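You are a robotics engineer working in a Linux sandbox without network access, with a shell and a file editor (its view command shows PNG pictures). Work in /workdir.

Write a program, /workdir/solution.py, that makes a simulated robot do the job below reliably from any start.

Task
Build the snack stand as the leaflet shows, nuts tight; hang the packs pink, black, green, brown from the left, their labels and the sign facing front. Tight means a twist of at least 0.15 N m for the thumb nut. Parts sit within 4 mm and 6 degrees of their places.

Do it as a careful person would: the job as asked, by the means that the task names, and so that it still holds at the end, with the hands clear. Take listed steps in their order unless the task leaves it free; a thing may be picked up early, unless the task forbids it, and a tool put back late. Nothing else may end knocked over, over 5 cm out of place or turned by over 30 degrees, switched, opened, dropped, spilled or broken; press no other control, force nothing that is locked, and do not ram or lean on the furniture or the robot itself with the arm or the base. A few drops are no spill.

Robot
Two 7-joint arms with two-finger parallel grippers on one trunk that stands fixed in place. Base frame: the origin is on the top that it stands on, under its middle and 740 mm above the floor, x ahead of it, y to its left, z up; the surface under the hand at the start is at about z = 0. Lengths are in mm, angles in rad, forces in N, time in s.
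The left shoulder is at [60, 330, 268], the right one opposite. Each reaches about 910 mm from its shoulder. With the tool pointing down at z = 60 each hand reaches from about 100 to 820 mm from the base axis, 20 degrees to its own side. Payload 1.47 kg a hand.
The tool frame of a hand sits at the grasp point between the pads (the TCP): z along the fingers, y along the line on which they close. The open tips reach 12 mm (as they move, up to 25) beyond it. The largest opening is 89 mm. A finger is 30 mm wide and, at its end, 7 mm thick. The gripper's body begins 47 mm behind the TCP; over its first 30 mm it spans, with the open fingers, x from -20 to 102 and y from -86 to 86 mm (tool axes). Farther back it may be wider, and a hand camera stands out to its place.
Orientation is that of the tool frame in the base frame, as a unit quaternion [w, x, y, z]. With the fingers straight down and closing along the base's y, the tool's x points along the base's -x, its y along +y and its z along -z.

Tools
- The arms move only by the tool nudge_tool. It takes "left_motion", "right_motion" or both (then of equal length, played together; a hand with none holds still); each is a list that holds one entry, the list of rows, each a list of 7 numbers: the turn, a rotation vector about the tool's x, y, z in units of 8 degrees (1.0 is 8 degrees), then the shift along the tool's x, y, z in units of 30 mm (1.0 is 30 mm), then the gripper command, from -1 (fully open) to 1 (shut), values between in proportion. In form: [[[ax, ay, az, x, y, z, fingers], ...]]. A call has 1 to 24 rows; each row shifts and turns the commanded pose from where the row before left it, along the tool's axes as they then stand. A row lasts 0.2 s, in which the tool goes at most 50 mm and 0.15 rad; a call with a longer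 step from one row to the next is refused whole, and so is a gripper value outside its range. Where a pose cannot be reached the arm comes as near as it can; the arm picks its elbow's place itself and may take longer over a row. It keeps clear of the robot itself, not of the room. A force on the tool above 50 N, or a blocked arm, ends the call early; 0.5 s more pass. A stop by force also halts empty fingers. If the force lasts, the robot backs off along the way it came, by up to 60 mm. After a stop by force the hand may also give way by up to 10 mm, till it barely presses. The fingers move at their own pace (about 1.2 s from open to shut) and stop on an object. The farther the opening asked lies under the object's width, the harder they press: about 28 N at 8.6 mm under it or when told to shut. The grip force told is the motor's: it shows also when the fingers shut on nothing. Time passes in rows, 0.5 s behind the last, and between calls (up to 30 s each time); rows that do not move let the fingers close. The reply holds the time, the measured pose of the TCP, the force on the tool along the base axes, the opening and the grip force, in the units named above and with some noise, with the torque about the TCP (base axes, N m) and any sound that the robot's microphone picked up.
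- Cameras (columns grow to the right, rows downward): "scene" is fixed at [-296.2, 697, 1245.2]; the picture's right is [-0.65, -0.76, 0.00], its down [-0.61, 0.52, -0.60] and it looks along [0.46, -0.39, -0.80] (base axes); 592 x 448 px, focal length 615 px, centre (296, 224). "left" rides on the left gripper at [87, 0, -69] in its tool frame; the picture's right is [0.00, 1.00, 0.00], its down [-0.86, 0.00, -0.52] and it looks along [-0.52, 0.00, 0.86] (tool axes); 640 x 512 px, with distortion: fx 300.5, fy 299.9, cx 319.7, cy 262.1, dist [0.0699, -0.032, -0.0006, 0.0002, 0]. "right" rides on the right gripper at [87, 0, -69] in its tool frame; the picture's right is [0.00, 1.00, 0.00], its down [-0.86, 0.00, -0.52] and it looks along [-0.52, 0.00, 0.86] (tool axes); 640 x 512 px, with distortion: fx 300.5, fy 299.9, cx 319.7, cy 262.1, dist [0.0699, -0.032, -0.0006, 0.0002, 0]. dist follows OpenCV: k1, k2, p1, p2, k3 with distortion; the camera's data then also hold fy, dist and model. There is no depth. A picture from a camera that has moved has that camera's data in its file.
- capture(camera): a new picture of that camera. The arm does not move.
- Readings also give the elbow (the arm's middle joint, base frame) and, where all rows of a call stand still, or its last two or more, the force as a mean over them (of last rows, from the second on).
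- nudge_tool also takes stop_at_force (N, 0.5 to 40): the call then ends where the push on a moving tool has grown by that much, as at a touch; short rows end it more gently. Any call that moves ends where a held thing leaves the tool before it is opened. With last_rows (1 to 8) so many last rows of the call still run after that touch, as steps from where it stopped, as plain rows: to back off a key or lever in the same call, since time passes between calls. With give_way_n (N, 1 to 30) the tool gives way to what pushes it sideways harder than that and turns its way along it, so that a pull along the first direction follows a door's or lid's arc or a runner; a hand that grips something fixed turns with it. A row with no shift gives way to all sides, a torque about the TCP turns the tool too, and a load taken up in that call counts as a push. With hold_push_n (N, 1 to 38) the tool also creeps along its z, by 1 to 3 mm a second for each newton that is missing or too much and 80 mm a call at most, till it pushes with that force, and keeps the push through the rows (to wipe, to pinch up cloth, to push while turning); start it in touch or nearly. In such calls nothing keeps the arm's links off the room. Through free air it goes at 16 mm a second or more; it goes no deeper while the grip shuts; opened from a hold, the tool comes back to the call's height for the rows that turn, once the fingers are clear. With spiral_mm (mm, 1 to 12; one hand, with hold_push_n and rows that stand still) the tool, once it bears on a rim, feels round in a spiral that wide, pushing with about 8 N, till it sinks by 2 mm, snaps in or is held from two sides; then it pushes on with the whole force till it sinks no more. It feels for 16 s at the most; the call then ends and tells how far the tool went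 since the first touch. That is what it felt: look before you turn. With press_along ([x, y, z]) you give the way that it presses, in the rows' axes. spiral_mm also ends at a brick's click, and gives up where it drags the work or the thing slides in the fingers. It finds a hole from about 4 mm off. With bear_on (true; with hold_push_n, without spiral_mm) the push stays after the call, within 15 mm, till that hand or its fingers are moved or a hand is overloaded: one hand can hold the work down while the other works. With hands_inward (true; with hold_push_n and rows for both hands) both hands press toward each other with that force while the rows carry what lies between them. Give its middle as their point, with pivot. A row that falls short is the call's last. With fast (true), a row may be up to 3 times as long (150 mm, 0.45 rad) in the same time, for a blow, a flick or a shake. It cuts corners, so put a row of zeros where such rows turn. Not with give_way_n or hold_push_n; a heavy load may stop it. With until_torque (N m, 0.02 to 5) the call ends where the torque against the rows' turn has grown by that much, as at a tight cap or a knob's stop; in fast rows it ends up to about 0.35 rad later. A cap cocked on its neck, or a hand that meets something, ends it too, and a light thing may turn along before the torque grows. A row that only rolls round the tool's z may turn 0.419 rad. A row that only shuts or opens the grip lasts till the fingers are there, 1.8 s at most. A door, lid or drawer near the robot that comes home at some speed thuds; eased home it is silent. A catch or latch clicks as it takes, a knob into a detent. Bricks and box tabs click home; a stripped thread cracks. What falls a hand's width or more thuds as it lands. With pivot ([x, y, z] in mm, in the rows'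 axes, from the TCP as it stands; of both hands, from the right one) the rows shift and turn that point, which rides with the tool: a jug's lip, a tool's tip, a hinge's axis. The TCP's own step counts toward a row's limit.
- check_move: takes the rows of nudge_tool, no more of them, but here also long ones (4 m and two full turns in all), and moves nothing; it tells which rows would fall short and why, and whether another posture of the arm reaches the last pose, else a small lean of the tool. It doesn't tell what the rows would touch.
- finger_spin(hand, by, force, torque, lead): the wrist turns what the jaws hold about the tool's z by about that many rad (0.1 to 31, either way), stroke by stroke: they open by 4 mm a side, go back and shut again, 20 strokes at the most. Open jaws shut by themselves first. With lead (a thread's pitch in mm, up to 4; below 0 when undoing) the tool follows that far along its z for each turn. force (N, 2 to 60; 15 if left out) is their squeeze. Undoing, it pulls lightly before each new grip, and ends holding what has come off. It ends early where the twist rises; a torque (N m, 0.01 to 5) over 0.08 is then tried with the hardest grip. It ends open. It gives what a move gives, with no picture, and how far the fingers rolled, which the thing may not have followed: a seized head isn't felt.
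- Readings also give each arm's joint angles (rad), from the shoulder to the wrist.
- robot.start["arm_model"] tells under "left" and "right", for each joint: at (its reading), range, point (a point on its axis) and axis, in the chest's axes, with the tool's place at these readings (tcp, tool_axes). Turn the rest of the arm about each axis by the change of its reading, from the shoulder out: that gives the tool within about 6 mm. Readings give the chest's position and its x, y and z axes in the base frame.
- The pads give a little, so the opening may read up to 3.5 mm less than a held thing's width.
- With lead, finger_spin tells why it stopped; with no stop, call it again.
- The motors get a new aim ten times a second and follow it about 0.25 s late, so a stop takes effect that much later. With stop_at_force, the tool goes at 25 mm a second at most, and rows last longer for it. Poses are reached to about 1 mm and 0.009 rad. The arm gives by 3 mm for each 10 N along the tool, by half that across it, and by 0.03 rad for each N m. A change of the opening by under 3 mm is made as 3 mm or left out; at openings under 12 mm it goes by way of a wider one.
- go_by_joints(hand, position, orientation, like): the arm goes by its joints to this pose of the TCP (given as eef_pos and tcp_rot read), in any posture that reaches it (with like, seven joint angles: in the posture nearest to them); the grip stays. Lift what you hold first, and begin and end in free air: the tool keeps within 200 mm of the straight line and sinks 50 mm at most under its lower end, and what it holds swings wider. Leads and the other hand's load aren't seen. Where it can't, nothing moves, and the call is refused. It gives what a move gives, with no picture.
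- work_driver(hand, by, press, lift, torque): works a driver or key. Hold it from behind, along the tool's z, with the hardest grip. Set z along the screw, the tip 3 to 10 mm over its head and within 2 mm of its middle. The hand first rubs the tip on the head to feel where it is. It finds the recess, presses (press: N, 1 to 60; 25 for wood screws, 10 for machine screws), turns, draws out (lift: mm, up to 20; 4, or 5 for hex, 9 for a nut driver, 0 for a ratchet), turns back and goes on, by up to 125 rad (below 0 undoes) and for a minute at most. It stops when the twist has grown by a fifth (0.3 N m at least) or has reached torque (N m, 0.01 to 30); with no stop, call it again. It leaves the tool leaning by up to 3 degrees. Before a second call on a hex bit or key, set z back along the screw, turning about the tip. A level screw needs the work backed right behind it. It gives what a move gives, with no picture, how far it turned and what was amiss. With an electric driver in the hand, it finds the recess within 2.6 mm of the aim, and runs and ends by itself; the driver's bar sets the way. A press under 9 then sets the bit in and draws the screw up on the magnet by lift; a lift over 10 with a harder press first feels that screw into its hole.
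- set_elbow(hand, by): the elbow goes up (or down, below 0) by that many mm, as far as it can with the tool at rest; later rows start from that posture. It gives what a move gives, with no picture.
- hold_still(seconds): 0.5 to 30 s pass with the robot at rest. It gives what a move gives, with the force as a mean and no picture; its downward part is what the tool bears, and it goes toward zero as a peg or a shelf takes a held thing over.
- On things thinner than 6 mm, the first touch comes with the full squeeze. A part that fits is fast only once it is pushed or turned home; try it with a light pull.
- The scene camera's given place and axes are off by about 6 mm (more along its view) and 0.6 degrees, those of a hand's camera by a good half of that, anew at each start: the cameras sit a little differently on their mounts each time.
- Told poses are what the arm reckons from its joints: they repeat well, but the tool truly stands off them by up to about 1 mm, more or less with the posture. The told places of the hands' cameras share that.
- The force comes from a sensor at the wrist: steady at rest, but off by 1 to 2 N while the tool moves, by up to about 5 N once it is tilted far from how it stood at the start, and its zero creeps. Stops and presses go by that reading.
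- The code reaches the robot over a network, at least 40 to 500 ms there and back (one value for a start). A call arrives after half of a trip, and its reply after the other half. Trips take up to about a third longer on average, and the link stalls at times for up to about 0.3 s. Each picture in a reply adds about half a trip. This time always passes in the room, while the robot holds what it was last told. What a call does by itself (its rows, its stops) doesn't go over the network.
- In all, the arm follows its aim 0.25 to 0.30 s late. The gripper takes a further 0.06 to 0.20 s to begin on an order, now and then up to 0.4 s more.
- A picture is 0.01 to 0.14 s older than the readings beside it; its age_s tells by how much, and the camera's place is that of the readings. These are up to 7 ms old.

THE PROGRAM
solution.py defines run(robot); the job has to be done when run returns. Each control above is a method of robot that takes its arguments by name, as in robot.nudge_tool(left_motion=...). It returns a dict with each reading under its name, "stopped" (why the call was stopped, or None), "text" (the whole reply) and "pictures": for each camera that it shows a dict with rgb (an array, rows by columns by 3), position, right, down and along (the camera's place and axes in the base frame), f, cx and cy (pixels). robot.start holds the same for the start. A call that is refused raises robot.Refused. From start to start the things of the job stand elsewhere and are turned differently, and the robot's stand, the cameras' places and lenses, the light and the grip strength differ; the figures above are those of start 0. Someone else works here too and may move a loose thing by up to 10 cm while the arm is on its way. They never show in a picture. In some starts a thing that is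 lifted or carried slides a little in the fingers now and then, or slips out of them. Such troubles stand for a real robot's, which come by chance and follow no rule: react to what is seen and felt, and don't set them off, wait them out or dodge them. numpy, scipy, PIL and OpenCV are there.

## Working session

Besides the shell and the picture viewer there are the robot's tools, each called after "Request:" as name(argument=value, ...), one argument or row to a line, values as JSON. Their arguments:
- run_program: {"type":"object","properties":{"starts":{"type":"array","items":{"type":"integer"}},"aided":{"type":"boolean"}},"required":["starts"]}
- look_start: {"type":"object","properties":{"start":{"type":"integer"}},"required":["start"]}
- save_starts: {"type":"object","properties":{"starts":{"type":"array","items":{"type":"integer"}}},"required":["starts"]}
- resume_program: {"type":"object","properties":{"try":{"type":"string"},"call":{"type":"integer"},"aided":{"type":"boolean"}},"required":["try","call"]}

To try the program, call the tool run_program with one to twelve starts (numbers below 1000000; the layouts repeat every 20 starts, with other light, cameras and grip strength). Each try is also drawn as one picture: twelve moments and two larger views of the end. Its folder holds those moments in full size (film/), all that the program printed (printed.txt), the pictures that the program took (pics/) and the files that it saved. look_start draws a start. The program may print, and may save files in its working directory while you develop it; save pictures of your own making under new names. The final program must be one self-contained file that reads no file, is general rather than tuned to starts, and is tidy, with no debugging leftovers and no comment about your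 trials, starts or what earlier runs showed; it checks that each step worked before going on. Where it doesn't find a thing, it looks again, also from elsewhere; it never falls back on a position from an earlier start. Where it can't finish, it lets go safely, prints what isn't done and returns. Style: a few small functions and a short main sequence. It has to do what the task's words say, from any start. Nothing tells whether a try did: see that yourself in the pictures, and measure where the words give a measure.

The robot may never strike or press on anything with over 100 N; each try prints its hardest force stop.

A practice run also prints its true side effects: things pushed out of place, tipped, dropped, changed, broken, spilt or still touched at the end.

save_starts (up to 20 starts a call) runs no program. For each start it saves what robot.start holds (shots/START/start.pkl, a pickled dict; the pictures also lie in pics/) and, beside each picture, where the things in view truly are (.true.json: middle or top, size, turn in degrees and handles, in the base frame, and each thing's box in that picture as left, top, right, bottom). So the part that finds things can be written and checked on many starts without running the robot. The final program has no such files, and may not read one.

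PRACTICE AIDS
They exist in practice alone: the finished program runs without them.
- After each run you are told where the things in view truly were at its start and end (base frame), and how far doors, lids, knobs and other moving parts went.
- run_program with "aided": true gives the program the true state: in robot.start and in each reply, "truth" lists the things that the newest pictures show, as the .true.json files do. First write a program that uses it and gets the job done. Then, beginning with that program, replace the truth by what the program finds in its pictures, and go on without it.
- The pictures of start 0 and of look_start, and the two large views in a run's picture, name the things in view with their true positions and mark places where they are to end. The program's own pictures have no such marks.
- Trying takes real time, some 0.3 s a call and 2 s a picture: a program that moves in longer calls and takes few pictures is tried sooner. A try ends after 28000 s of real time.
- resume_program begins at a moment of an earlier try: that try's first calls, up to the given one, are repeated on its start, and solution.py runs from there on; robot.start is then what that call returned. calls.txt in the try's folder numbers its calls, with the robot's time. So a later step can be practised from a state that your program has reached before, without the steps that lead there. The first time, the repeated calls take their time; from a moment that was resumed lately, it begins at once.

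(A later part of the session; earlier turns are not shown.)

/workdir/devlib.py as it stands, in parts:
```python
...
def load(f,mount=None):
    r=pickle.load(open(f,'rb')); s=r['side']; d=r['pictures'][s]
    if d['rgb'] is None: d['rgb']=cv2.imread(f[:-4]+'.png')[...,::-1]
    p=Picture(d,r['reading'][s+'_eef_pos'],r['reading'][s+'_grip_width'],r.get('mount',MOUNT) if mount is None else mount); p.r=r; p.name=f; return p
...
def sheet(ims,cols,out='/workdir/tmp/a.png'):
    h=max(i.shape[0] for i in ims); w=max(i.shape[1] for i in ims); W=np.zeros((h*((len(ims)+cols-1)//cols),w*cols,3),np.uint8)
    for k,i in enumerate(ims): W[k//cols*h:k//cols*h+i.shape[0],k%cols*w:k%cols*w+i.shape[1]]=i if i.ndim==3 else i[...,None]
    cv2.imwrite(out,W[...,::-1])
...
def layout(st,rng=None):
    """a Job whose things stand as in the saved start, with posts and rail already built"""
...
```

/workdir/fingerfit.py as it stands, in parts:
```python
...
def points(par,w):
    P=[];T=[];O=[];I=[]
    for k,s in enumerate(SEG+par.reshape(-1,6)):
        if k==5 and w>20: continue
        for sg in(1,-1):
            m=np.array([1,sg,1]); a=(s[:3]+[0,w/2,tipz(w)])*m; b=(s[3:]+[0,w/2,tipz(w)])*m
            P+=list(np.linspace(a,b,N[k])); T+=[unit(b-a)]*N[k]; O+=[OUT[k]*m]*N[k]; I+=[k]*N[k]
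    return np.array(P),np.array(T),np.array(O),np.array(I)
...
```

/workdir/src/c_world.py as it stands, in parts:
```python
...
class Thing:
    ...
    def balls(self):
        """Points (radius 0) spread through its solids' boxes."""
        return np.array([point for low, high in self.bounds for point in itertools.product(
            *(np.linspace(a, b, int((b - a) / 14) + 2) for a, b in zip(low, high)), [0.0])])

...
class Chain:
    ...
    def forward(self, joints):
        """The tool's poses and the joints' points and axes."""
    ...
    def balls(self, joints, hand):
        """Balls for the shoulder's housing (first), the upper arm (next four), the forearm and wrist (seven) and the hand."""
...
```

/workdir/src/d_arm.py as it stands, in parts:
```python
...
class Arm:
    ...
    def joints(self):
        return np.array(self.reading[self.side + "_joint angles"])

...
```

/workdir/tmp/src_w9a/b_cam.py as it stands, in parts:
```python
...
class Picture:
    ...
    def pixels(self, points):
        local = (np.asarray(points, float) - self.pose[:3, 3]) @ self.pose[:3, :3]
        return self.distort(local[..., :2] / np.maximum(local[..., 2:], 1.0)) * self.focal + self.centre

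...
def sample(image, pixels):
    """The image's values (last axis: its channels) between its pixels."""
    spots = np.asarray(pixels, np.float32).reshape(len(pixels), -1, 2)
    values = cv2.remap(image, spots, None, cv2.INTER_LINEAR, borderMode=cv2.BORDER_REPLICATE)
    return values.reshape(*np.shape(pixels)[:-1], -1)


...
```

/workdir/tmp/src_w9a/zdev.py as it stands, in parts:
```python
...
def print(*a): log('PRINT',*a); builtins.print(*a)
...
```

```bash
cd /workdir && cat src/j_small.py src/k_main.py src/zdev.py
```

```text
# ---------------------------------------------------------------- nuts and hooks

def settle(job, part):
    """Sets a small part down on what lies right under it: pictures tell its height less well than its place."""
    gaps = []
    for ground in (job.walls, job.board, job.base):
        points, (low, high) = apply(inv(ground.rest) @ part.rest, part.balls()[:, None, :3]), ground.bounds.swapaxes(0, 1)
        gaps += list((points - high)[((points > low) & (points < high))[..., :2].all(-1), 2])
    part.rest = shift(z=-min((gap for gap in gaps if abs(gap) < 3.8), default=0)) @ part.rest


def sightings(job, model, pictures, near, reach):
    """The scores and poses at which the pictures show a small part like the model, within that reach of a place."""
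    seeds, found = [], []
    for spot in model.spots(pictures) + model.spots(pictures, 0.3):
        if norm(spot[:2, 3] - near[:2]) < reach and all(norm(spot[:3, 3] - seed) > 7 for seed in seeds):
            seeds.append(spot[:3, 3])
            levels = [0] + [top - 2 for ground, top in ((job.base, 22), (job.board, 30)) if ground.distance(seeds[-1] + top * Z) < 8]
            pose, score = best_fit(model, [shift(z=z) @ spot @ way for z in levels for way in model.ways], pictures, model.slack)
            depth, across, _ = apply(inv(job.leaflet.rest) @ pose, model.core)
            if score > 0.2 and -8 < apply(pose, model.core)[2] < 70 and (depth < -12 or abs(across) > 215):
                found.append((score, pose))
    return found


def round_up(job, pictures, near=np.zeros(3), reach=np.inf):
    """Gives the loose nuts and hooks, the likeliest first, the places at which the pictures show them within that reach."""
    def rank(entry):
        middle = apply(entry[1], kind[0].core)
        return job.board.distance(middle, 999.0) / 2000 + sum(norm(middle - place) < 15 for place in job.letdowns) / 4 - entry[0]

    for kind in (job.nuts, job.hooks):
        loose = [part for part in kind if not part.fitted]
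        found = sightings(job, kind[0], pictures, near, reach + 15) if loose else []
        found += [(min(part.score, 0.5), part.rest) for part in loose if part.rest is not None and norm(part.middle - near) > reach]
        found.sort(key=lambda entry: -entry[0])
        middles = [apply(pose, kind[0].core) for _, pose in found]
        found = [(score, pose) for k, (score, pose) in enumerate(found)
                 if all(norm(middles[k] - other) > (13 if score >= 0.5 else 22) for other in middles[:k])]
        for part, (part.score, part.rest) in zip(loose, sorted(found, key=rank) + 4 * [(0.0, None)]):
            if part.rest is not None:
                settle(job, part)
                note("round up", part.name, part.middle.round(), part.rest, part.score)


def inspect(job, kind):
    """Looks at the likeliest loose part of a kind from close by, or for it anew. Gives those that it could measure."""
    first = next(part for part in kind if not part.fitted)
    for attempt in range(6):
        if first.rest is not None:
            near = first.middle
            round_up(job, look(job.left, near, yaws=np.array(AROUND) + 25 * attempt, count=3), near, 60)
            if measured := [part for part in kind if not part.fitted and part.score > 0.55]:
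                return measured
            job.letdowns.append(near)
        if first.rest is None or attempt % 2:
            round_up(job, overview(job.left, 40 * attempt) + (overview(job.right, 40 * attempt) if attempt else []))
    raise Failed(f"a {first.name} is not to be found")


def offer(part, goal):
    """Carries a part to just beside its goal, where the camera sees both. Gives the picture."""
    (arm, grip), = part.grips.items()
    poses = approach(goal @ inv(grip))
    if not any(arm.travel(frame(at=-aside * unit(poses[0][:3, 0] * (1, 1, 0))) @ poses[0], poses) for aside in (25, 12, 0)):
        raise Failed(f"there is no free way for the {part.name}")
    return regard(arm, part)


def choose(job, measured, seats, lies):
    """One of the measured parts with a plan for it: to a seat, else onto the posts' block to be taken anew, upright if possible."""
    small = job.nuts + job.hooks + [job.walls]
    for skew, aim, part in itertools.product((0, 7, -7, 14, -14), ("seat", "upright", "lying"), measured):
        stops = [job.board.rest @ shift(z=30) @ lie for lie in lies]
        stops = [stop for stop in stops if clearance(small, placed(stop, part.balls()), [part]).min() > 3]
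        goals = {"seat": seats if skew == 0 else [], "upright": [stop for stop in stops if stop[2, 2] > 0.9],
                 "lying": [stop for stop in stops if stop[1, 2] > 0.8 and (part.middle[2] < 33 or part.rest[1, 2] < 0.7)]}[aim]
        if goals and (plan := plan_grasp(job.left, part, goals, skew)):
            note("plan", aim, skew, plan[1], part.rest @ plan[0], plan[2] @ plan[0])
            return part, aim == "seat", skew, plan
    job.letdowns += [part.middle for part in measured]
    raise Failed(f"there is no room to grasp a {measured[0].name}")


def fetch(job, part, kind, seats, lies):
    """Takes a loose part of a kind so that it can go to one of the seats, and notes that seat as its goal."""
    arm = job.left
    park(job.right)
    for _ in range(4):
        measured = inspect(job, kind)
        arm.grip(part.grasps[0][1] + SPARE)
        chosen, direct, skew, (grasp, width, part.goal) = choose(job, measured, seats, lies)
        part.rest, chosen.rest = chosen.rest, part.rest
        take(part, {arm: grasp @ turn(Z, skew)}, width, width + SPARE, (2, 2, 0.1, 1, 1, 3))
        part.grips[arm] = inv(grasp)
        carry(part, shift(z=24) @ part.pose, 4)
        arm.move(shift(z=max(30, 115 - arm.aim[2, 3])) @ arm.aim)
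        if direct:
            return
        offer(part, part.goal)
        carry(part, shift(z=15) @ part.goal)
        lower(part, part.goal, 2.5)
        let_go(part, width + SPARE)
    raise Failed(f"the {part.name} can't be turned as needed")


def set_nut(job, nut, hole):
    """Sets a nut on the stud in a hole of the rail, down to where the thread begins."""
    if not nut.grips:
        fetch(job, nut, job.nuts, [job.rail.rest @ hole @ flat(14 * Z, yaw) for yaw in range(0, 360, 20)], [np.eye(4)])
    pictures = offer(nut, nut.goal)
    job.rail.check(pictures, STANDING)
    post, _ = fit(Thing("post", [("any", [STUD])]), job.rail.rest @ hole @ shift(z=-172), pictures,
                  (0.5, 0.5, 0.1, 0.01, 0.01, 0.01), reaches=(4, 2.5, 2), spacing=1.5)
    seat = enter(nut, dither(flat(apply(post, (0, 0, 186)), yaw_of(nut.goal)), 0.9, 0.9), 7)
    let_go(nut, 36)
    verify(nut, seat, [job.left], (1, 1, 3, 2, 2, 0.1))


def tighten(job, nut, hole):
    """Runs a nut down in short strokes, for the rail leaves the fingers little room, and tightens it.

    Each stroke presses down, so that the loose post doesn't turn along."""
    def tool(angle, press=0.0):
        return shift(z=-press) @ start @ turn(Z, angle)

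    plate = job.rail.rest @ hole @ shift(z=8)
    arm = job.left if plate[1, 3] > job.rail.rest[1, 3] else job.right
    park(arm.other)
    grasp = grasp_at(np.r_[nut.rest[:2, 3], plate[2, 3] + 5], 26, yaw_of(plate) - 90 * np.sign(hole[1, 3]) + 23)
    take(nut, {arm: inv(nut.rest) @ grasp}, 25.6, 34, (2, 2, 0.3, 0.1, 0.1, 0.1), [turn(Z, -46)])
    nut.grips, start, most = {}, arm.aim, 0.0
    stroke = [(tool(0), 0), (tool(0, 4), 0), (tool(23, 4), 0), (tool(46, 4), 0),
              (tool(46), 0), (tool(46), 33), (tool(23), 33), (tool(0), 33)]
    for _ in range(25):
        if play({arm: 3 * stroke}, until_torque=0.12):
            arm.grip(33)
            arm.move(start)
            zero = arm.torque[2]
            play({arm: stroke[:2]})
            for angle in range(4, 46, 4):
                arm.move(tool(angle, 4))
                if (most := max(most, arm.torque[2] - zero)) > 0.28:
                    break
            arm.move(shift(z=4) @ arm.aim)
            arm.grip(33)
            arm.move(start)
            if most > 0.2:
                break
    arm.narrowest = -np.inf
    arm.move(shift(z=60) @ start, 12)
    note("twist", most)
    verify(nut, flat(np.r_[nut.rest[:2, 3], plate[2, 3]]), [arm], (1.5, 1.5, 3, 1, 1, 0.1))
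    if most <= 0.2:
        raise Failed("a nut doesn't get tight")


def set_hook(job, hook, notch):
    """Sets a hook astride the rail beside its notch, then into the notch."""
    if not hook.grips:
        fetch(job, hook, job.hooks, [job.rail.rest @ notch], HOOK_LIES)
    job.rail.check(offer(hook, job.rail.rest @ notch), STANDING)
    beside = shift(0, -5 * np.sign(notch[1, 3]), 6)
    astride = enter(hook, dither(job.rail.rest @ notch @ beside @ shift(z=4), 1, 0, 7), 15) @ shift(z=-4)
    feel_height(hook, astride)
    carry(hook, shift(z=3) @ hook.pose)
    enter(hook, dither(astride @ inv(beside), 0, 1), 6)
    let_go(hook, 24)
    verify(hook, job.rail.rest @ notch, [job.left], (1.5, 2, 2, 3, 3, 3), (3, 3, 3, 6, 8, 8))


# ---------------------------------------------------------------- packs

HOVERING = np.array([-84, 0, 59])
THREADING = ((-62, 0, 14), (-50, 0, 14), (-39, 0, 8), (-25.5, 0, 8))
HANGING = np.array([-25.5, 0, 2.7])


def watch(job, pack, hook):
    """Measures a pack in the right hand and its hook with the left hand's camera, from behind the stand if it gets there."""
    yaws = np.array((-150, -135, 180, -120) if job.right.aim[1, 3] < pack.pose[1, 3] else (165, 180, -165, -150, -135))
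    behind = yaws if job.rail.rest[0, 0] > 0 else 180 - yaws
    job.left.grip(14)
    pictures = regard(job.right, pack, look(job.left, pack.pose[:3, 3], 290, 55, np.r_[behind, 180 - behind], 1))
    with contextlib.suppress(Failed):  # from the front, the pack hides the hook
        hook.check(pictures, (2, 1, 0.5, 1, 2, 3))


def set_pack(job, pack, hook, notch):
    """The right hand threads a pack on a hook, unless it hangs there already."""
    def at(point):
        return frame(job.rail.rest[:3, :3], apply(hook.rest, point))

    arm, hook.rest = job.right, job.rail.rest @ notch
    if not pack.grips and norm((pack.rest - at(HANGING))[:3, 3]) > 25:
        park(job.left)
        if not (plan := plan_grasp(arm, pack, [at(HANGING)], rise=165, lead=frame(at=HOVERING - HANGING - 45 * Z))):
            raise Failed(f"there is no room to grasp the {pack.name}")
        take(pack, {arm: plan[0]}, 3.0, 20, (3, 1, 0.3, 0.3, 1, 3), [shift(z=165)])
        carry(pack, shift(z=165) @ pack.pose, 10)
    if pack.grips:
        park(job.left)
        bring(pack, [at(HOVERING)], *(frame(at=point - HOVERING) for point in (THREADING[0], HANGING)))
        carry(pack, at(THREADING[0]), 5, stop_at_force=3)
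        watch(job, pack, hook)
        carry(pack, at(THREADING[0]))
        if any(carry(pack, at(point), 2, stop_at_force=3) for point in THREADING[1:]) \
                or lower(pack, at(HANGING - 8 * Z), 3) < 2:
            for point in (*THREADING[::-1], HOVERING):
                carry(pack, at(point))
            raise Failed(f"the {pack.name} missed its hook")
        let_go(pack, 14)
    verify(pack, at(HANGING), [job.left], (6, 2, 2, 4, 4, 6), (15, 6, 5, 12, 12, 25))


# ---------------------------------------------------------------- the main sequence

def draw_back(arm):
    """Frees a hand that has no proper hold. What is still caught in its fingers is first lowered till it bears."""
    if arm.asked == 0:
        if arm.width > 1.5:
            arm.move(shift(z=min(0, 30 - arm.aim[2, 3])) @ arm.aim, 4, stop_at_force=3)
        arm.narrowest = -np.inf
        arm.grip(max(14, arm.width + SPARE))
    if arm.aim[2, 3] < 400:
        arm.move(shift(z=60) @ arm.aim, 5, stop_at_force=10)


def put_back(part):
    """Takes a held part back to where it came from."""
    above = shift(z=60) @ part.origin
    if len(part.grips) > 1:
        carry(part, shift(z=max(0, (part.pose - above)[2, 3])) @ above)
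    else:
        bring(part, [above], inv(above) @ part.origin)
    for arm in part.grips:
        regard(arm, part)
    carry(part, above)
    with contextlib.suppress(Failed):
        enter(part, dither(part.origin, 1, 0, 7), 7)
    lower(part, part.origin, 3)
    let_go(part, max(14, max(arm.width for arm in part.grips) + SPARE))


def recover(job, part, keep):
    """After a mishap: backs the hands off and, unless the part stays in hand, looks where things are now."""
    for arm in job.arms:
        if arm not in part.grips:
            draw_back(arm)
    if part.grips:
        carry(part, shift(z=45) @ part.pose, 4, stop_at_force=12)
    if part.grips and not keep:
        put_back(part)
    if not part.grips:
        park(*job.arms)
        survey(job)


def persist(job, step, part, *arguments):
    """Does a step, and tries it again after a mishap."""
    for attempt in range(6):
        try:
            if attempt:
                recover(job, part, keep=attempt % 3 > 0)
            return step(job, part, *arguments)
        except job.troubles as trouble:
            print(f"{part.name}: {trouble}")
    raise Failed(f"the {part.name} could not be fitted")


def steps(job):
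    yield from ((set_post, post, socket) for post, socket in zip(job.posts, SOCKETS))
    yield set_rail, job.rail
    yield from ((set_nut, nut, hole) for nut, hole in zip(job.nuts, HOLES))
    yield from ((tighten, nut, hole) for nut, hole in zip(job.nuts, HOLES))
    yield from ((set_hook, hook, notch) for hook, notch in zip(job.hooks, NOTCHES))
    yield from ((set_pack, *trio) for trio in zip(job.packs, job.hooks, NOTCHES))
    yield set_sign, job.sign


def withdraw(job):
    """Sets down what a hand still holds, and takes the hands away."""
    for part in (part for part in job.parts if part.grips):
        with contextlib.suppress(*job.troubles):
            put_back(part)
    for arm in job.arms:
        with contextlib.suppress(*job.troubles):
            draw_back(arm)
            park(arm)


def run(robot):
    job = Job(robot)
    to_do = list(steps(job))
    try:
        survey(job)
        while to_do:
            persist(job, *to_do[0])
            del to_do[0]
    except job.troubles as trouble:
        print(f"Stopped: {trouble}. Not done:", ", ".join(f"{step.__name__} ({part.name})" for step, part, *_ in to_do))
    withdraw(job)
# development wrappers: logging + picture dumps + checkpoints
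import pickle,builtins,time,os,traceback
np.set_printoptions(precision=3,suppress=True,linewidth=200)
_log=open('log.txt','w')
def log(*a,**k): builtins.print(*a,**k,file=_log,flush=True)
def print(*a): log('PRINT',*a); builtins.print(*a)
def show(T): return f"{T[:3,3].round(1)} y{yaw_of(T):.1f} z{T[:3,2].round(3)[:2]}"
def note(*a): log('    *',*[show(x) if np.shape(x)==(4,4) else round(float(x),2) if isinstance(x,(float,np.floating)) else x for x in a])
_N=[0]; CAP=[2100]
_call=Arm.call
def call(self,control,**kw):
    if self.reading['t']>CAP[0]: raise RuntimeError('dev time cap')
    _N[0]+=1
    try: s=_call(self,control,**kw)
    except self.robot.Refused as e:
        _N[0]-=1; log('   REFUSED',control,np.round(kw.get('position',[]),0),np.round(kw.get('like',[]),2),str(e)[:300]); raise
    o={k:v for k,v in kw.items() if k not in('left_motion','right_motion','position','orientation','like','hand')}
    r=self.reading; _TRUTH.append((_N[0],r.get('truth')))
    extra=[l for l in r['text'].split('\n') if not l.startswith(('t:','left_','right_','chest','left joints','right joints','stopped'))]
    for a in [self]+[self.other]*(self.other.side+'_motion' in kw):
        T=a.pose; n=len(kw.get(a.side+'_motion',[[]])[0])
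        log(f"  #{_N[0]} {a.side[0]} {control[:5]}{n or ''} t{r['t']} p{T[:3,3].round(1)} y{yaw_of(T@DOWN):.1f} z{T[:3,2].round(3)[:2]} w{a.width}/{r[a.side+'_gripper_force']:.0f} F{a.force} M{a.torque}",(str(a.joints.round(1))+('' if np.abs(a.joints-kw['like']).max()<0.15 else ' UNLIKE '+str(np.round(kw['like'],1)))) if control[:2]=='go' else '',o or '',(s or '')[:170],' | '.join(extra)[:300])
    return s
Arm.call=call
_TRUTH=[]
_cap=Arm.capture
class _Spy:
    def __init__(s,robot): s.robot=robot
    def capture(s,**k): s.r=s.robot.capture(**k); return s.r
def capture(self,name=None):
    _N[0]+=1
    robot=self.robot; self.robot=spy=_Spy(robot); p=_cap(self); self.robot=robot
    r=dict(spy.r); data=dict(r['pictures'][self.side]); r['pictures']={self.side:data}; p.truth=r.get('truth')
    r['side']=self.side; r['reading']={k:v for k,v in self.reading.items() if k not in('pictures','text','truth','arm_model')}; r['mount']=self.mount; r['aim']=self.aim
    r['things']=[(t.name,t.pose,{a.side:g for a,g in t.grips.items()}) for t in self.room]; r['other']=(self.other.pose,self.other.width)
    name=name or '%03d%s'%(_N[0],self.side[0]); p.name=name
    cv2.imwrite(name+'.png',data['rgb'][...,::-1]); data['rgb']=None
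    pickle.dump(r,open(name+'.pkl','wb')); log(f'  #{_N[0]} picture',name)
    return p
Arm.capture=capture
def checkpoint(job,name):
    log(f'== {name} after call {_N[0]} t{job.left.reading["t"]} cpu{time.process_time():.0f}')
    pickle.dump(dict(n=_N[0],things=[(t.rest,{a.side:g for a,g in t.grips.items()}) for t in job.room],arms={a.side:(a.aim,a.asked,a.mount) for a in(job.left,job.right)},model=job.left.reading['arm_model'],fitted=[getattr(t,'fitted',None) for t in job.room],extra=[{k:getattr(t,k) for k in('origin','goal','misses') if hasattr(t,k)} for t in job.room],narrow=[a.narrowest for a in job.arms],reading={k:v for k,v in job.left.reading.items() if k not in('pictures','truth')},
        pictures=[getattr(p,'name',None) for p in getattr(job,'pictures',[])],dir=getattr(job,'picdir',os.getcwd())),open(f'state_{name}.pkl','wb'))
def restore(robot,run,name):
    s=pickle.load(open(f'/workdir/runs/{run}/state_{name}.pkl','rb'))
    class R: start={**s['reading'],**robot.start}; Refused=robot.Refused
    job=Job(R); _N[0]=s['n']
    for a in(job.left,job.right): a.robot=robot; a.aim,a.asked,a.mount=s['arms'][a.side]
    for t,(rest,g) in zip(job.room,s['things']): t.rest=rest; t.grips={getattr(job,k):v for k,v in g.items()}
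    for t,f in zip(job.room,s.get('fitted',())): t.fitted=f
    for t,e in zip(job.room,s.get('extra',())): t.__dict__.update(e)
    for a,n in zip(job.arms,s.get('narrow',())): a.narrowest=n
    if 'extra' not in s and name not in('survey','posts'):
        for t in job.posts+[job.rail]: t.fitted=True
    job.surveys=1
    return job

def drive(robot,run=None,name=None,first=0,last=99):
    """runs steps first..last, from a checkpoint if given"""
    if run: job=restore(robot,run,name)
    else: job=Job(robot); survey(job); checkpoint(job,'s0')
    for k,(step,*args) in enumerate(steps(job)):
        if first<=k<=last:
            log(f'-- step {k} {step.__name__}'); persist(job,step,*args); checkpoint(job,f's{k+1}')
    withdraw(job); checkpoint(job,'end')
    return job

_persist=persist
def persist(job,step,part,*a):
    """dev: give up after 3 failures of one step"""
    n=[0]
    def counted(*b):
        n[0]+=1
        if n[0]>3: raise RuntimeError('dev: 3 failures')
        return step(*b)
    return _persist(job,counted,part,*a)
```

```bash
cd /workdir && cat devlib.py && cat lg && ls runs/034_start199 runs/034_start199/pics | head -80 && cat runs/034_start199/log.txt | cut -c1-260 | tail -40
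```

```text
import pickle,glob,sys,json,os,time
for f in sorted(glob.glob('/workdir/src/[a-y]_*.py')): exec(compile(open(f).read(),f,'exec'))
np.set_printoptions(precision=2,suppress=True,linewidth=170)
def load(f,mount=None):
    r=pickle.load(open(f,'rb')); s=r['side']; d=r['pictures'][s]
    if d['rgb'] is None: d['rgb']=cv2.imread(f[:-4]+'.png')[...,::-1]
    p=Picture(d,r['reading'][s+'_eef_pos'],r['reading'][s+'_grip_width'],r.get('mount',MOUNT) if mount is None else mount); p.r=r; p.name=f; return p
def truth(st):
    th={}
    for c in ['scene','left','right']:
        for t in json.load(open(f'/workdir/shots/{st%20}/pics/000_{c}.true.json'))['things']: th[(t['name'],tuple(t['centre']))]=t
    return list(th.values())
SET=sorted(glob.glob('/workdir/runs/012_start*'))
def rtruth(run,name): return sorted([t for t in json.load(open(run+'/truth.json')) if name in t['name']],key=lambda t:t['centre'][1])
def surveypics(run,s):
    m=load(run+('/posts_0.pkl' if s=='l' else '/endr_0.pkl')).r['mount']
    return [load(f'{run}/{s}{k}.pkl',m) for k in range(3)]
def crop(p,at,half,sc,dots=(),img=None):
    c=p.pixels(np.array(at,float)); h=np.broadcast_to(half,2); M=np.array([[-sc,0,sc*(c[0]+h[0])],[0,-sc,sc*(c[1]+h[1])]])
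    im=cv2.warpAffine(p.rgb if img is None else img,M,(int(2*h[0]*sc),int(2*h[1]*sc)),flags=cv2.INTER_CUBIC)
    for pts,col in dots:
        if len(pts):
            for u,v in p.pixels(pts)@M[:,:2].T+M[:,2]: cv2.circle(im,(int(u*4),int(v*4)),4,col,-1,cv2.LINE_AA,2)
    return im
def sheet(ims,cols,out='/workdir/tmp/a.png'):
    h=max(i.shape[0] for i in ims); w=max(i.shape[1] for i in ims); W=np.zeros((h*((len(ims)+cols-1)//cols),w*cols,3),np.uint8)
    for k,i in enumerate(ims): W[k//cols*h:k//cols*h+i.shape[0],k%cols*w:k%cols*w+i.shape[1]]=i if i.ndim==3 else i[...,None]
    cv2.imwrite(out,W[...,::-1])
def over(p,thing,pose,at,half,sc,spacing=2.5):
    shape=thing if isinstance(thing,Thing) else Thing("x",thing)
    return crop(p,apply(pose,at),half,sc,[(apply(pose,pts),(0,255,255) if k%2==0 else (0,255,0)) for k,(paint,pts,n) in enumerate(visible_outline(shape,pose,p,spacing))])
def tpose(t,z=0): return flat((*t['centre'][:2],z),t['yaw']+90)
def show(T): return f"{T[:3,3].round(1)} yaw {yaw_of(T):.1f} z{T[:3,2].round(3)[:2]}"
def note(*a): pass
class _R: start=pickle.load(open('/workdir/shots/0/start.pkl','rb')); Refused=KeyError
def loadj(run,n,job=None):
    """picture number n of a run with the job's state at that time"""
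    f=glob.glob(f'/workdir/runs/{run}/{n:03d}?.pkl')[0]; p=load(f); r=p.r; job=job or Job(_R)
    for t,(name,pose,g) in zip(job.room,r['things']): t.rest=pose; t.grips={}; t.g=g
    p.screens+=[(t,t.rest,t.solids) for t in job.room if t.rest is not None and t.shape[0][0]]+[(None,r['other'][0],finger_solids(r['other'][1]))]
    p.here=frame(r['aim'][:3,:3],p.tool[:3,3]); p.job=job
    return p
def verbose():
    global note
    def note(*a): print('    *',*[show(x) if np.shape(x)==(4,4) else round(float(x),2) if isinstance(x,(float,np.floating)) else x for x in a])
def layout(st,rng=None):
    """a Job whose things stand as in the saved start, with posts and rail already built"""
    class R: start=pickle.load(open(f'/workdir/shots/{st}/start.pkl','rb')); Refused=KeyError
    job=Job(R); T=truth(st); g=lambda n:[t for t in T if n in t['name']]
    job.base.rest=tpose(g('stand base')[0]); 
    ps=g('post'); job.board.rest=flat(np.mean([p['centre'] for p in ps],0)*(1,1,0),wrap(2*(ps[0]['yaw']+90))/2)
    job.sign.rest=tpose(g('stand sign')[0],5); job.clutter.rest=shift(z=58)
    job.leaflet.rest=flat((job.board.rest[0,3]+60,job.board.rest[1,3]+20,6))@turn(Y,30)
    for p,S in zip(job.posts,SOCKETS): p.rest=job.base.rest@S@shift(z=-30)
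    job.rail.rest=job.base.rest@shift(22.5,0,178)
    for p,n in zip(job.packs,('pink','spiral','green','chocolate')):
        if g(n): p.rest=tpose(g(n)[0],136.5); p.rest=flat(p.rest[:3,3],wrap(2*yaw_of(p.rest))/2)
    job.side_wall.rest=shift(y=min(-520,np.mean([p.rest[1,3] for p in job.packs if p.rest is not None])-200))
    for p,t in zip(job.nuts,g('nut')): p.rest=flat(t['centre'])@shift(z=-6)
    for p,t in zip(job.hooks,g('hook')):
        z=t['centre'][2]; lie=np.eye(4) if t['tilt']<45 else turn(Y,90) if z>25 else turn(X,90*(1 if rng is None else rng.choice([-1,1])))
        for _ in range(20):
            yaw=t['yaw']+90 if rng is None or z in(26,27) else rng.uniform(0,360)
            p.rest=flat(t['centre'],yaw)@lie@shift(22,0,-15.3)
            if clearance([job.board]+job.hooks,placed(p.rest,p.balls())+(0,0,3,0),[p]).min()>-1: break
    for a in (job.left,job.right):
        side=np.sign(a.chain.points[0][1]); P=pointing((160,330*side,600),-120*side); q=a.chain.postures(P); q=q[np.abs(q[:,2]).argmin()]
        a.reading[a.side+'_joint angles']=q
    return job
def state(run,name):
    """the Job as it stood at a checkpoint of a run (offline)"""
    s=pickle.load(open(glob.glob(f'/workdir/runs/{run}*')[-1]+f'/state_{name}.pkl','rb'))
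    class R: start=s['reading']; Refused=KeyError
    job=Job(R)
    for a in(job.left,job.right): a.aim,a.asked,a.mount=s['arms'][a.side]
    for t,(rest,g) in zip(job.room,s['things']): t.rest=rest; t.grips={getattr(job,k):v for k,v in g.items()}
    for t,f in zip(job.room,s.get('fitted',())): t.fitted=f
    return job
#!/bin/bash
# lg run [from-pattern] [lines] : compact log view
f=$(ls -d /workdir/runs/$1* | tail -1)/log.txt
if [ -n "$2" ]; then sed -n "/$2/,\$p" $f; else cat $f; fi | head -${3:-400} | sed -E 's/\[ +/[/g; s/ +\]/]/g; s/ +/ /g; s/ M\[-?0\.[0-9]* -?0\.[0-9]* -?0\.[0-9]*\] \[/ [/; s/the force on the tool changed by as much.*/F/; s/\{.stop_at_force.: ([0-9.]+)\}/saf\1/' | cut -c1-${W:-190}
runs/034_start199:
003l.pkl
003l.png
005l.pkl
005l.png
007l.pkl
007l.png
009l.pkl
009l.png
014r.pkl
014r.png
016r.pkl
016r.png
018r.pkl
018r.png
020r.pkl
020r.png
026r.pkl
026r.png
calls.txt
film
film.png
log.txt
pics
printed.txt
solution.py

runs/034_start199/pics:
000_left.json
000_left.png
000_right.json
000_right.png
000_scene.json
000_scene.png
003_left.json
003_left.png
006_left.json
006_left.png
008_left.json
008_left.png
011_left.json
011_left.png
017_right.json
017_right.png
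020_right.json
020_right.png
023_right.json
023_right.png
025_right.json
025_right.png
033_right.json
033_right.png
    * round up thumb nut [224. 416.  15.] [223.9 415.7   9.1] y56.3 z[-0.002  0.028] 0.87
    * round up thumb nut [238. 322.  11.] [238.5 322.2   4.6] y-18.5 z[-0.022  0.023] 0.86
    * round up hook [324. 324.  27.] [322.8 322.3  11.4] y-87.2 z[0.08  0.084] 0.74
    * round up hook [399. 324.  27.] [399.3 322.6  11.3] y-88.1 z[0.001 0.071] 0.69
    * round up hook [309. 401.  28.] [311.1 399.6  12.6] y37.5 z[-0.111  0.12 ] 0.62
    * round up hook [430. 402.  26.] [429.9 402.   10.7] y-25.8 z[-0.022 -0.   ] 0.57
  #23 r go_by t67.9 p[ 255.7 -323.8  550.5] y136.3 z[-0.106  0.01 ] w88.9/0 F[ 0.   0.1 -0.1] M[-0.03  0.    0.01] [ 0.  -0.5  0.   1.5  0.   2.3  0.8]   
  #24 r go_by t70.0 p[ 236.3 -338.6  532.1] y137.8 z[-0.12  0.01] w88.9/0 F[-0.1  0.   0.1] M[ 0.   -0.02  0.01] [-0.  -0.6 -0.   1.6  0.   2.2  0.7]   
  #25 r go_by t71.8 p[ 391.6 -291.7  316.5] y179.9 z[-0.403  0.002] w88.9/0 F[-0.5  0.  -0.4] M[-0.01 -0.04  0.  ] [ 0.1 -0.1 -0.   1.9  0.   1.8  0.1]   
  #26 picture 026r
  #27 r go_by t77.0 p[ 248.4 -292.3  321.3] y-11.8 z[ 0.353 -0.027] w88.9/0 F[0.2 0.4 0.4] M[-0.05  0.06 -0.01] [ 0.3 -1.4  0.   2.7 -0.1  1.5 -2.6] UNLIKE [ 0.3 -1.5  0.   2.8 -0.1  1.4 -2.8]  stopped (right hand): the arm was blocked (forearm on something ou
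Traceback (most recent call last):
  File "solution.py", line 5, in run
    try: _run(robot)
         ~~~~^^^^^^^
  File "/workdir/exp.py", line 2, in run
    drive(robot)
    ~~~~~^^^^^^^
  File "/workdir/src/zdev.py", line 62, in drive
    else: job=Job(robot); survey(job); checkpoint(job,'s0')
                          ~~~~~~^^^^^
  File "/workdir/src/i_job.py", line 94, in survey
    search(job.packs, tray_views(job, pictures[-3:]))
    ~~~~~~^^^^^^^^^^^^^^^^^^^^^^^^^^^^^^^^^^^^^^^^^^^
  File "/workdir/src/i_job.py", line 55, in search
    for pictures in views:
                    ^^^^^
  File "/workdir/src/i_job.py", line 76, in tray_views
    yield look(job.right, middle, 280 + turned, 40, turned + np.array([180, 0, 150, 30, -150, -30]))
          ~~~~^^^^^^^^^^^^^^^^^^^^^^^^^^^^^^^^^^^^^^^^^^^^^^^^^^^^^^^^^^^^^^^^^^^^^^^^^^^^^^^^^^^^^^
  File "/workdir/src/g_find.py", line 57, in look
    and arm.travel(viewing(target, distance + farther, yaw, lean + lower_down)):
        ~~~~~~~~~~^^^^^^^^^^^^^^^^^^^^^^^^^^^^^^^^^^^^^^^^^^^^^^^^^^^^^^^^^^^^^
  File "/workdir/src/d_arm.py", line 177, in travel
    self.swing(goal, pose)
    ~~~~~~~~~~^^^^^^^^^^^^
  File "/workdir/src/d_arm.py", line 164, in swing
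    raise Failed(stopped)
<run_path>.Failed: stopped (right hand): the arm was blocked (forearm on something outside); the commanded pose is now the measured one
```

```bash
cd /workdir && cat > tmp/t1.py <<'E'
job=layout(19)
a=job.right
q=np.array([[0.3,-1.42,0,2.72,-0.1,1.5,-2.6]])
print(a.chain.balls(q,np.zeros((0,4)))[0].round())
E
./py tmp/t1.py; tail -3 runs/034_start199/calls.txt | cut -c1-600; cat runs/034_start199/printed.txt | tail; ls runs/034_start199/film
```

```text
25 71.8 s go_by_joints
26 72.0 s capture
27 77.0 s go_by_joints
CRASH Failed('stopped (right hand): the arm was blocked (forearm on something outside); the commanded pose is now the measured one')
00_0s.png
01_6s.png
02_11s.png
03_11s.png
04_17s.png
05_22s.png
06_28s.png
07_34s.png
08_68s.png
09_68s.png
10_77s.png
11_77s.pngTraceback (most recent call last):
  File "/workdir/tmp/t1.py", line 1, in <module>
    job=layout(19)
        ^^^^^^
NameError: name 'layout' is not defined
```

View /workdir/runs/034_start199/film.png

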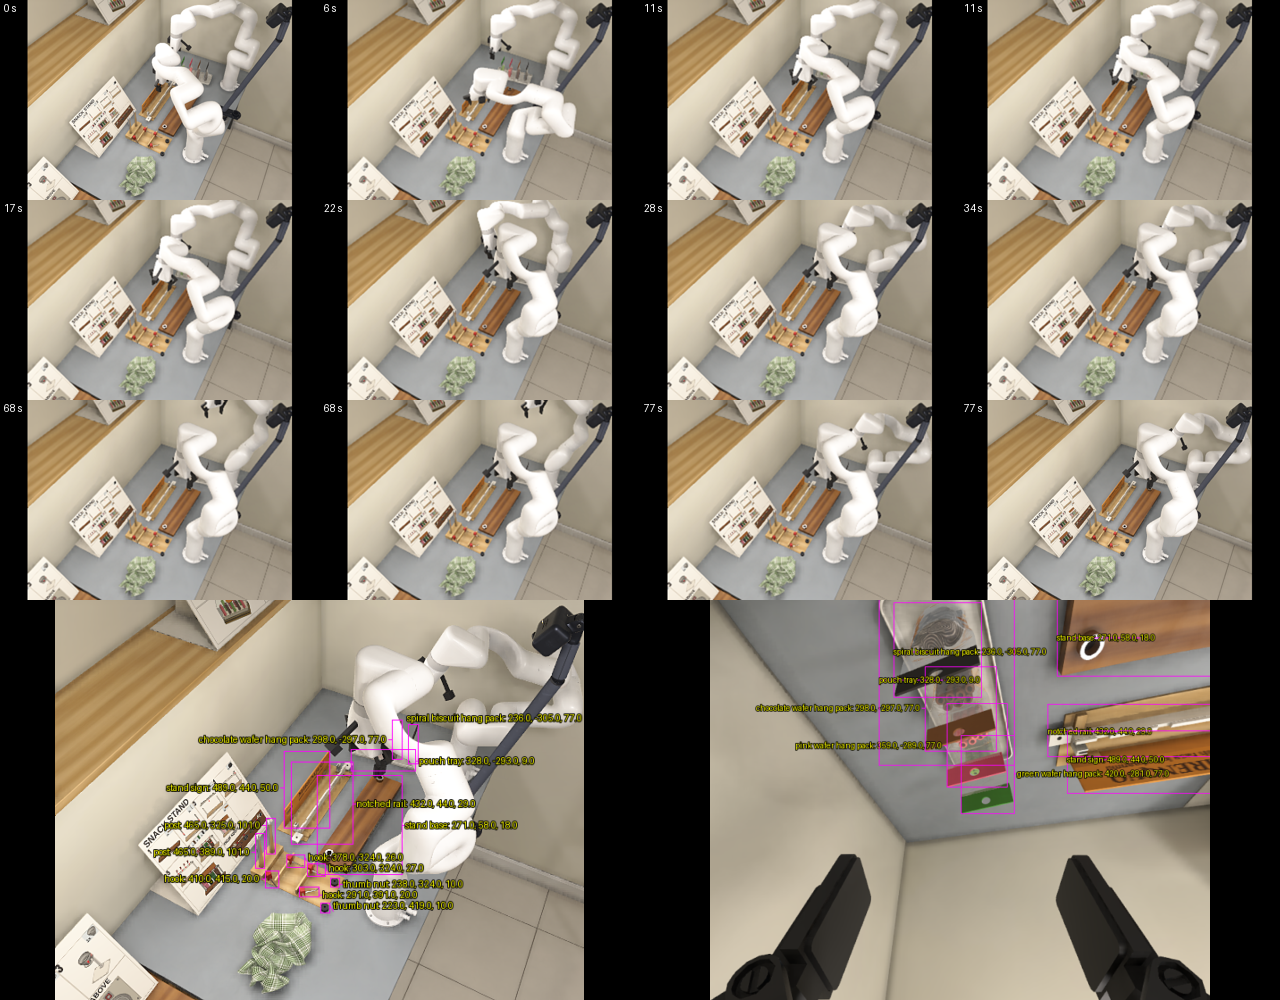

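```bash
cd /workdir && cat py && cat > tmp/t1.py <<'E'
from devlib import *
job=layout(19)
a=job.right
q=np.array([[0.3,-1.42,0,2.72,-0.1,1.5,-2.6]])
print(a.chain.balls(q,np.zeros((0,4)))[0].round())
# top-down maps of the right side for each layout
import re
runs={}
for d in sorted(glob.glob('runs/03[234]_start*')):
    st=int(d.split('start')[1]); runs[st%20]=d
print(sorted(runs))
G=np.dstack(np.meshgrid(np.arange(800.,-200,-4),np.arange(-200.,-750,-4),indexing='ij')); G=np.dstack([G,np.zeros(G.shape[:2])])
ims=[]
for l in sorted(runs):
    fs=sorted(glob.glob(runs[l]+'/0[0-3]?r.pkl'))[:3]
    p=load(fs[1])
    im=sample(p.rgb,p.pixels(G)).astype(np.uint8).copy()
    for y in (-500,-600): cv2.line(im,(int((-200-y)/4),0),(int((-200-y)/4),250),(255,0,0),1)
    cv2.line(im,(0,200),(140,200),(255,0,0),1)
    cv2.putText(im,str(l),(2,15),0,0.5,(255,255,0),1)
    ims.append(im)
sheet(ims,10)
E
./py tmp/t1.py
```

```text
#!/bin/bash
cd /workdir; PYTHONPATH=/workdir:$PYTHONPATH exec python "$@"
[[  38. -258.  268.   58.]
 [ -37. -360.  283.   58.]
 [-120. -386.  296.   58.]
 [-189. -407.  307.   58.]
 [-209. -413.  364.   68.]
 [-181. -405.  452.   52.]
 [-118. -385.  470.   48.]
 [ -55. -366.  489.   46.]
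 [  17. -343.  510.   50.]
 [  87. -322.  530.   58.]
 [ 161. -300.  539.   50.]
 [ 178. -300.  493.   44.]]
[0, 1, 2, 3, 4, 5, 6, 7, 8, 9, 10, 11, 12, 13, 14, 15, 16, 17, 18, 19]
```

View /workdir/tmp/a.png

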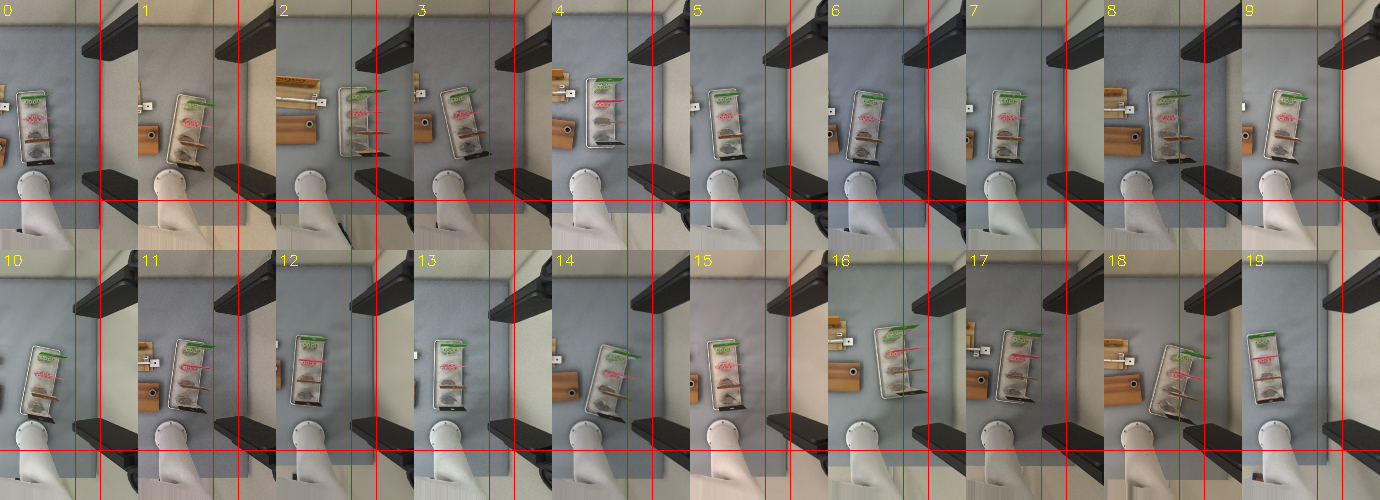

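```bash
cd /workdir && cat v.py | head -30; python -c "
import cv2,numpy as np,glob
a=cv2.imread('runs/034_start199/film/11_77s.png'); print(a.shape)
b=cv2.imread('runs/034_start199/film/00_0s.png')
ims=[a,b]+[cv2.imread(f) for f in sorted(glob.glob('runs/034_start199/0[12]?r.png'))]
from devlib import sheet
sheet([i[...,::-1] for i in ims[:4]+ims[-2:]],2)
"
```

```text
import sys
from PIL import Image
# usage: v.py out scale cols file[:x0,y0,x1,y1] ...   (hand pictures are turned upright unless name ends with !)
out,sc,cols=sys.argv[1],float(sys.argv[2]),int(sys.argv[3])
ims=[]
for a in sys.argv[4:]:
    rot=not a.endswith('!'); a=a.rstrip('!')
    f,*c=a.split(':'); im=Image.open(f).convert('RGB')
    if rot: im=im.rotate(180)
    if c: im=im.crop(tuple(map(int,c[0].split(','))))
    ims.append(im.resize((int(im.width*sc),int(im.height*sc)),Image.LANCZOS))
w=max(i.width for i in ims);h=max(i.height for i in ims)
W=Image.new('RGB',(w*min(cols,len(ims)),h*((len(ims)+cols-1)//cols)))
for k,i in enumerate(ims): W.paste(i,((k%cols)*w,(k//cols)*h))
W.save(out)
(400, 640, 3)
```

View /workdir/tmp/a.png

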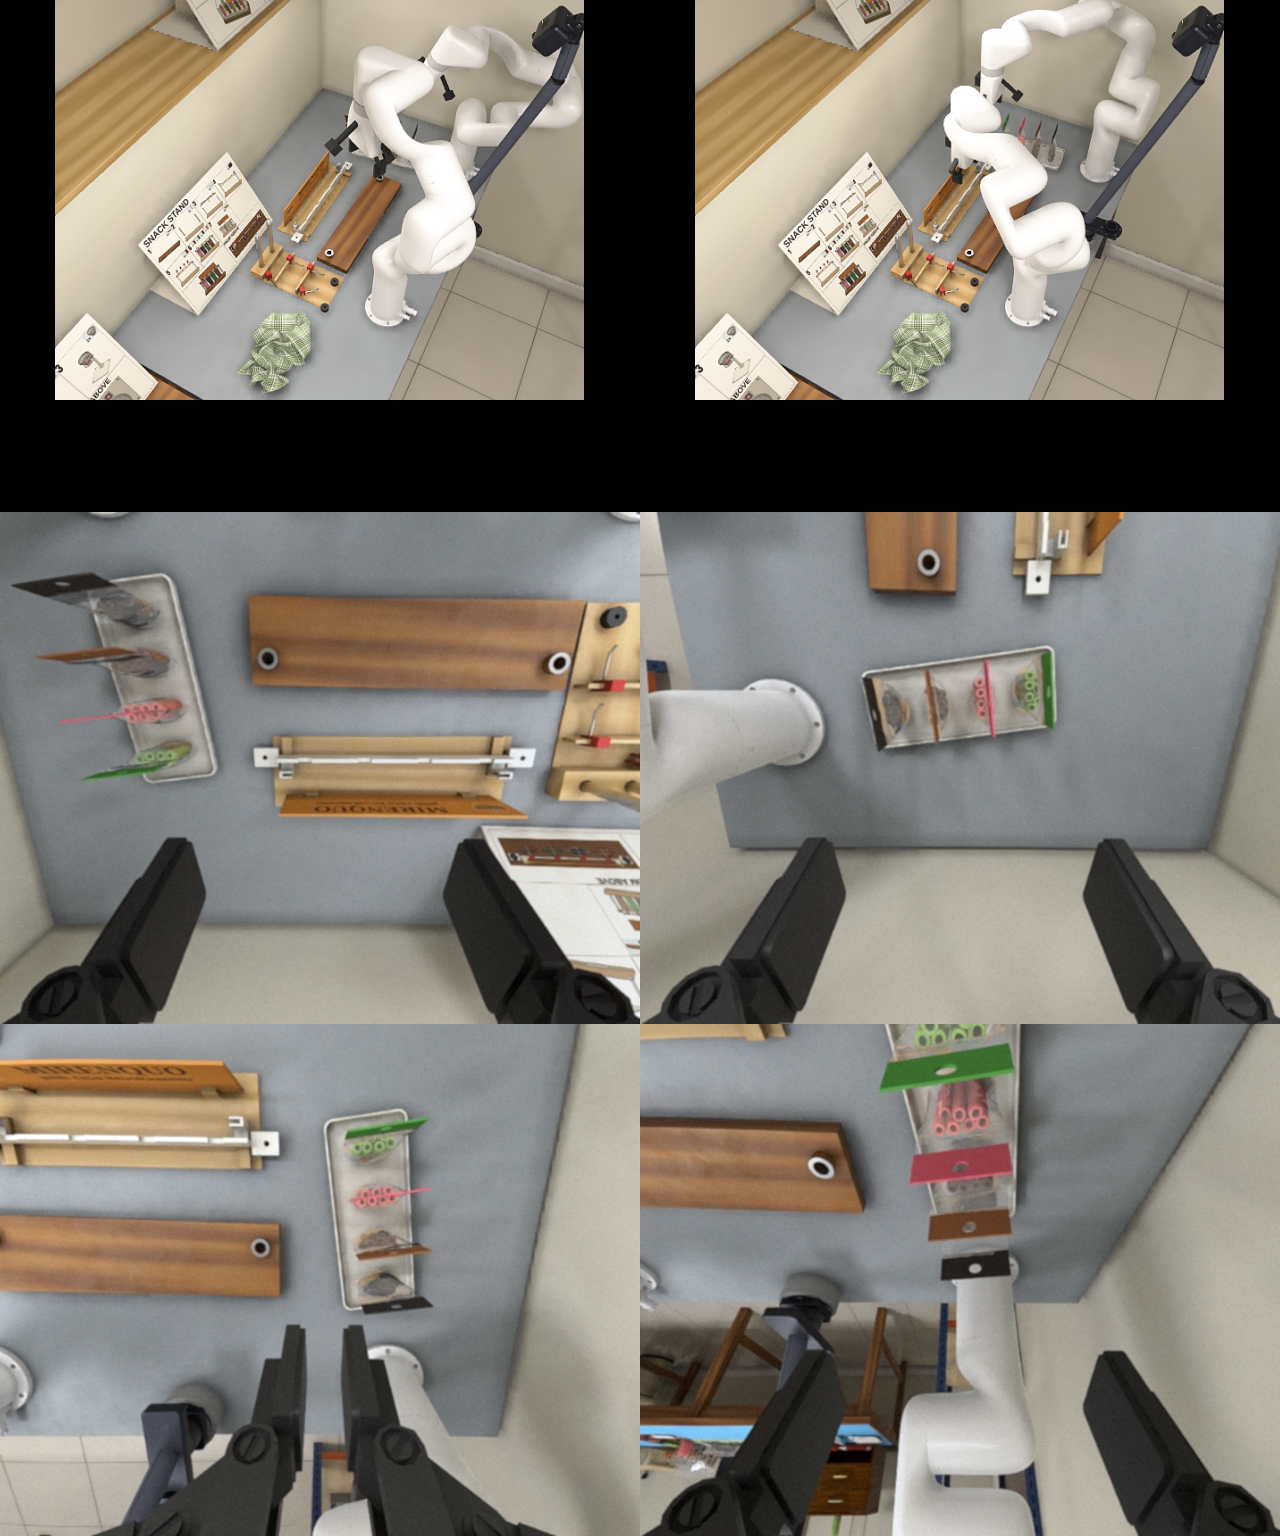

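```bash
cd /workdir && cat > tmp/t1.py <<'E'
from devlib import *
ims=[]
for st in (0,5,12,19):
    class R: start=pickle.load(open(f'/workdir/shots/{st}/start.pkl','rb')); Refused=KeyError
    job=Job(R); d=R.start['pictures']['scene']; im=cv2.resize(np.array(d['rgb']),None,fx=2,fy=2,interpolation=cv2.INTER_CUBIC)
    Rm=np.c_[d['right'],d['down'],d['along']]
    for a in job.arms:
        B=a.chain.balls(a.joints[None],np.zeros((0,4)))[0]
        _,pts,ax=a.chain.forward(a.joints[None])
        print(st,a.side,a.joints.round(1),ax[0,1],ax[0,3],ax[0,5])
        s=np.sign(a.chain.points[0,1])
        E=[np.r_[pts[0,3]+s*65*ax[0,3],55]]
        for b,c in [(b,(255,0,0)) for b in B]+[(b,(0,0,255)) for b in E]:
            l=(b[:3]-d['position'])@Rm; u=l[:2]/l[2]*d['f']+(d['cx'],d['cy'])
            cv2.circle(im,tuple((2*u).astype(int)),int(2*b[3]*d['f']/l[2]),c,1,cv2.LINE_AA)
    ims.append(im[:700,400:1184])
sheet(ims,2)
E
./py tmp/t1.py
```

```text
0 left [ 0.7 -0.2 -0.2  2.1 -0.   1.2 -2.6] [0.64 0.77 0.  ] [ 0.47  0.88 -0.03] [ 0.48  0.88 -0.  ]
0 right [ 1.1 -0.6 -0.6  2.2 -0.4  1.5 -2.5] [-0.89  0.45  0.  ] [-0.5   0.79  0.36] [-0.57  0.82 -0.  ]
5 left [ 0.7 -0.2 -0.1  2.  -0.   1.4 -2.5] [0.67 0.74 0.  ] [ 0.62  0.78 -0.02] [0.62 0.78 0.  ]
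5 right [ 1.2 -0.6 -0.7  2.1 -0.4  1.6 -2.6] [-0.94  0.35  0.  ] [-0.5   0.77  0.4 ] [-0.55  0.84 -0.  ]
12 left [ 1.1 -0.3 -0.4  2.1 -0.1  1.4 -2.4] [0.87 0.49 0.  ] [ 0.64  0.76 -0.12] [0.66 0.75 0.  ]
12 right [ 1.1 -0.6 -0.8  2.3 -0.4  1.2 -2.6] [-0.9   0.44  0.  ] [-0.36  0.85  0.39] [-0.52  0.86  0.  ]
19 left [ 0.7 -0.3 -0.3  2.2 -0.1  1.2 -2.7] [0.63 0.78 0.  ] [ 0.42  0.9  -0.07] [0.45 0.89 0.  ]
19 right [ 1.5 -0.3 -0.9  2.1 -0.3  1.3 -2.5] [-0.99  0.12  0.  ] [-0.55  0.8   0.25] [-0.62  0.78 -0.  ]
```

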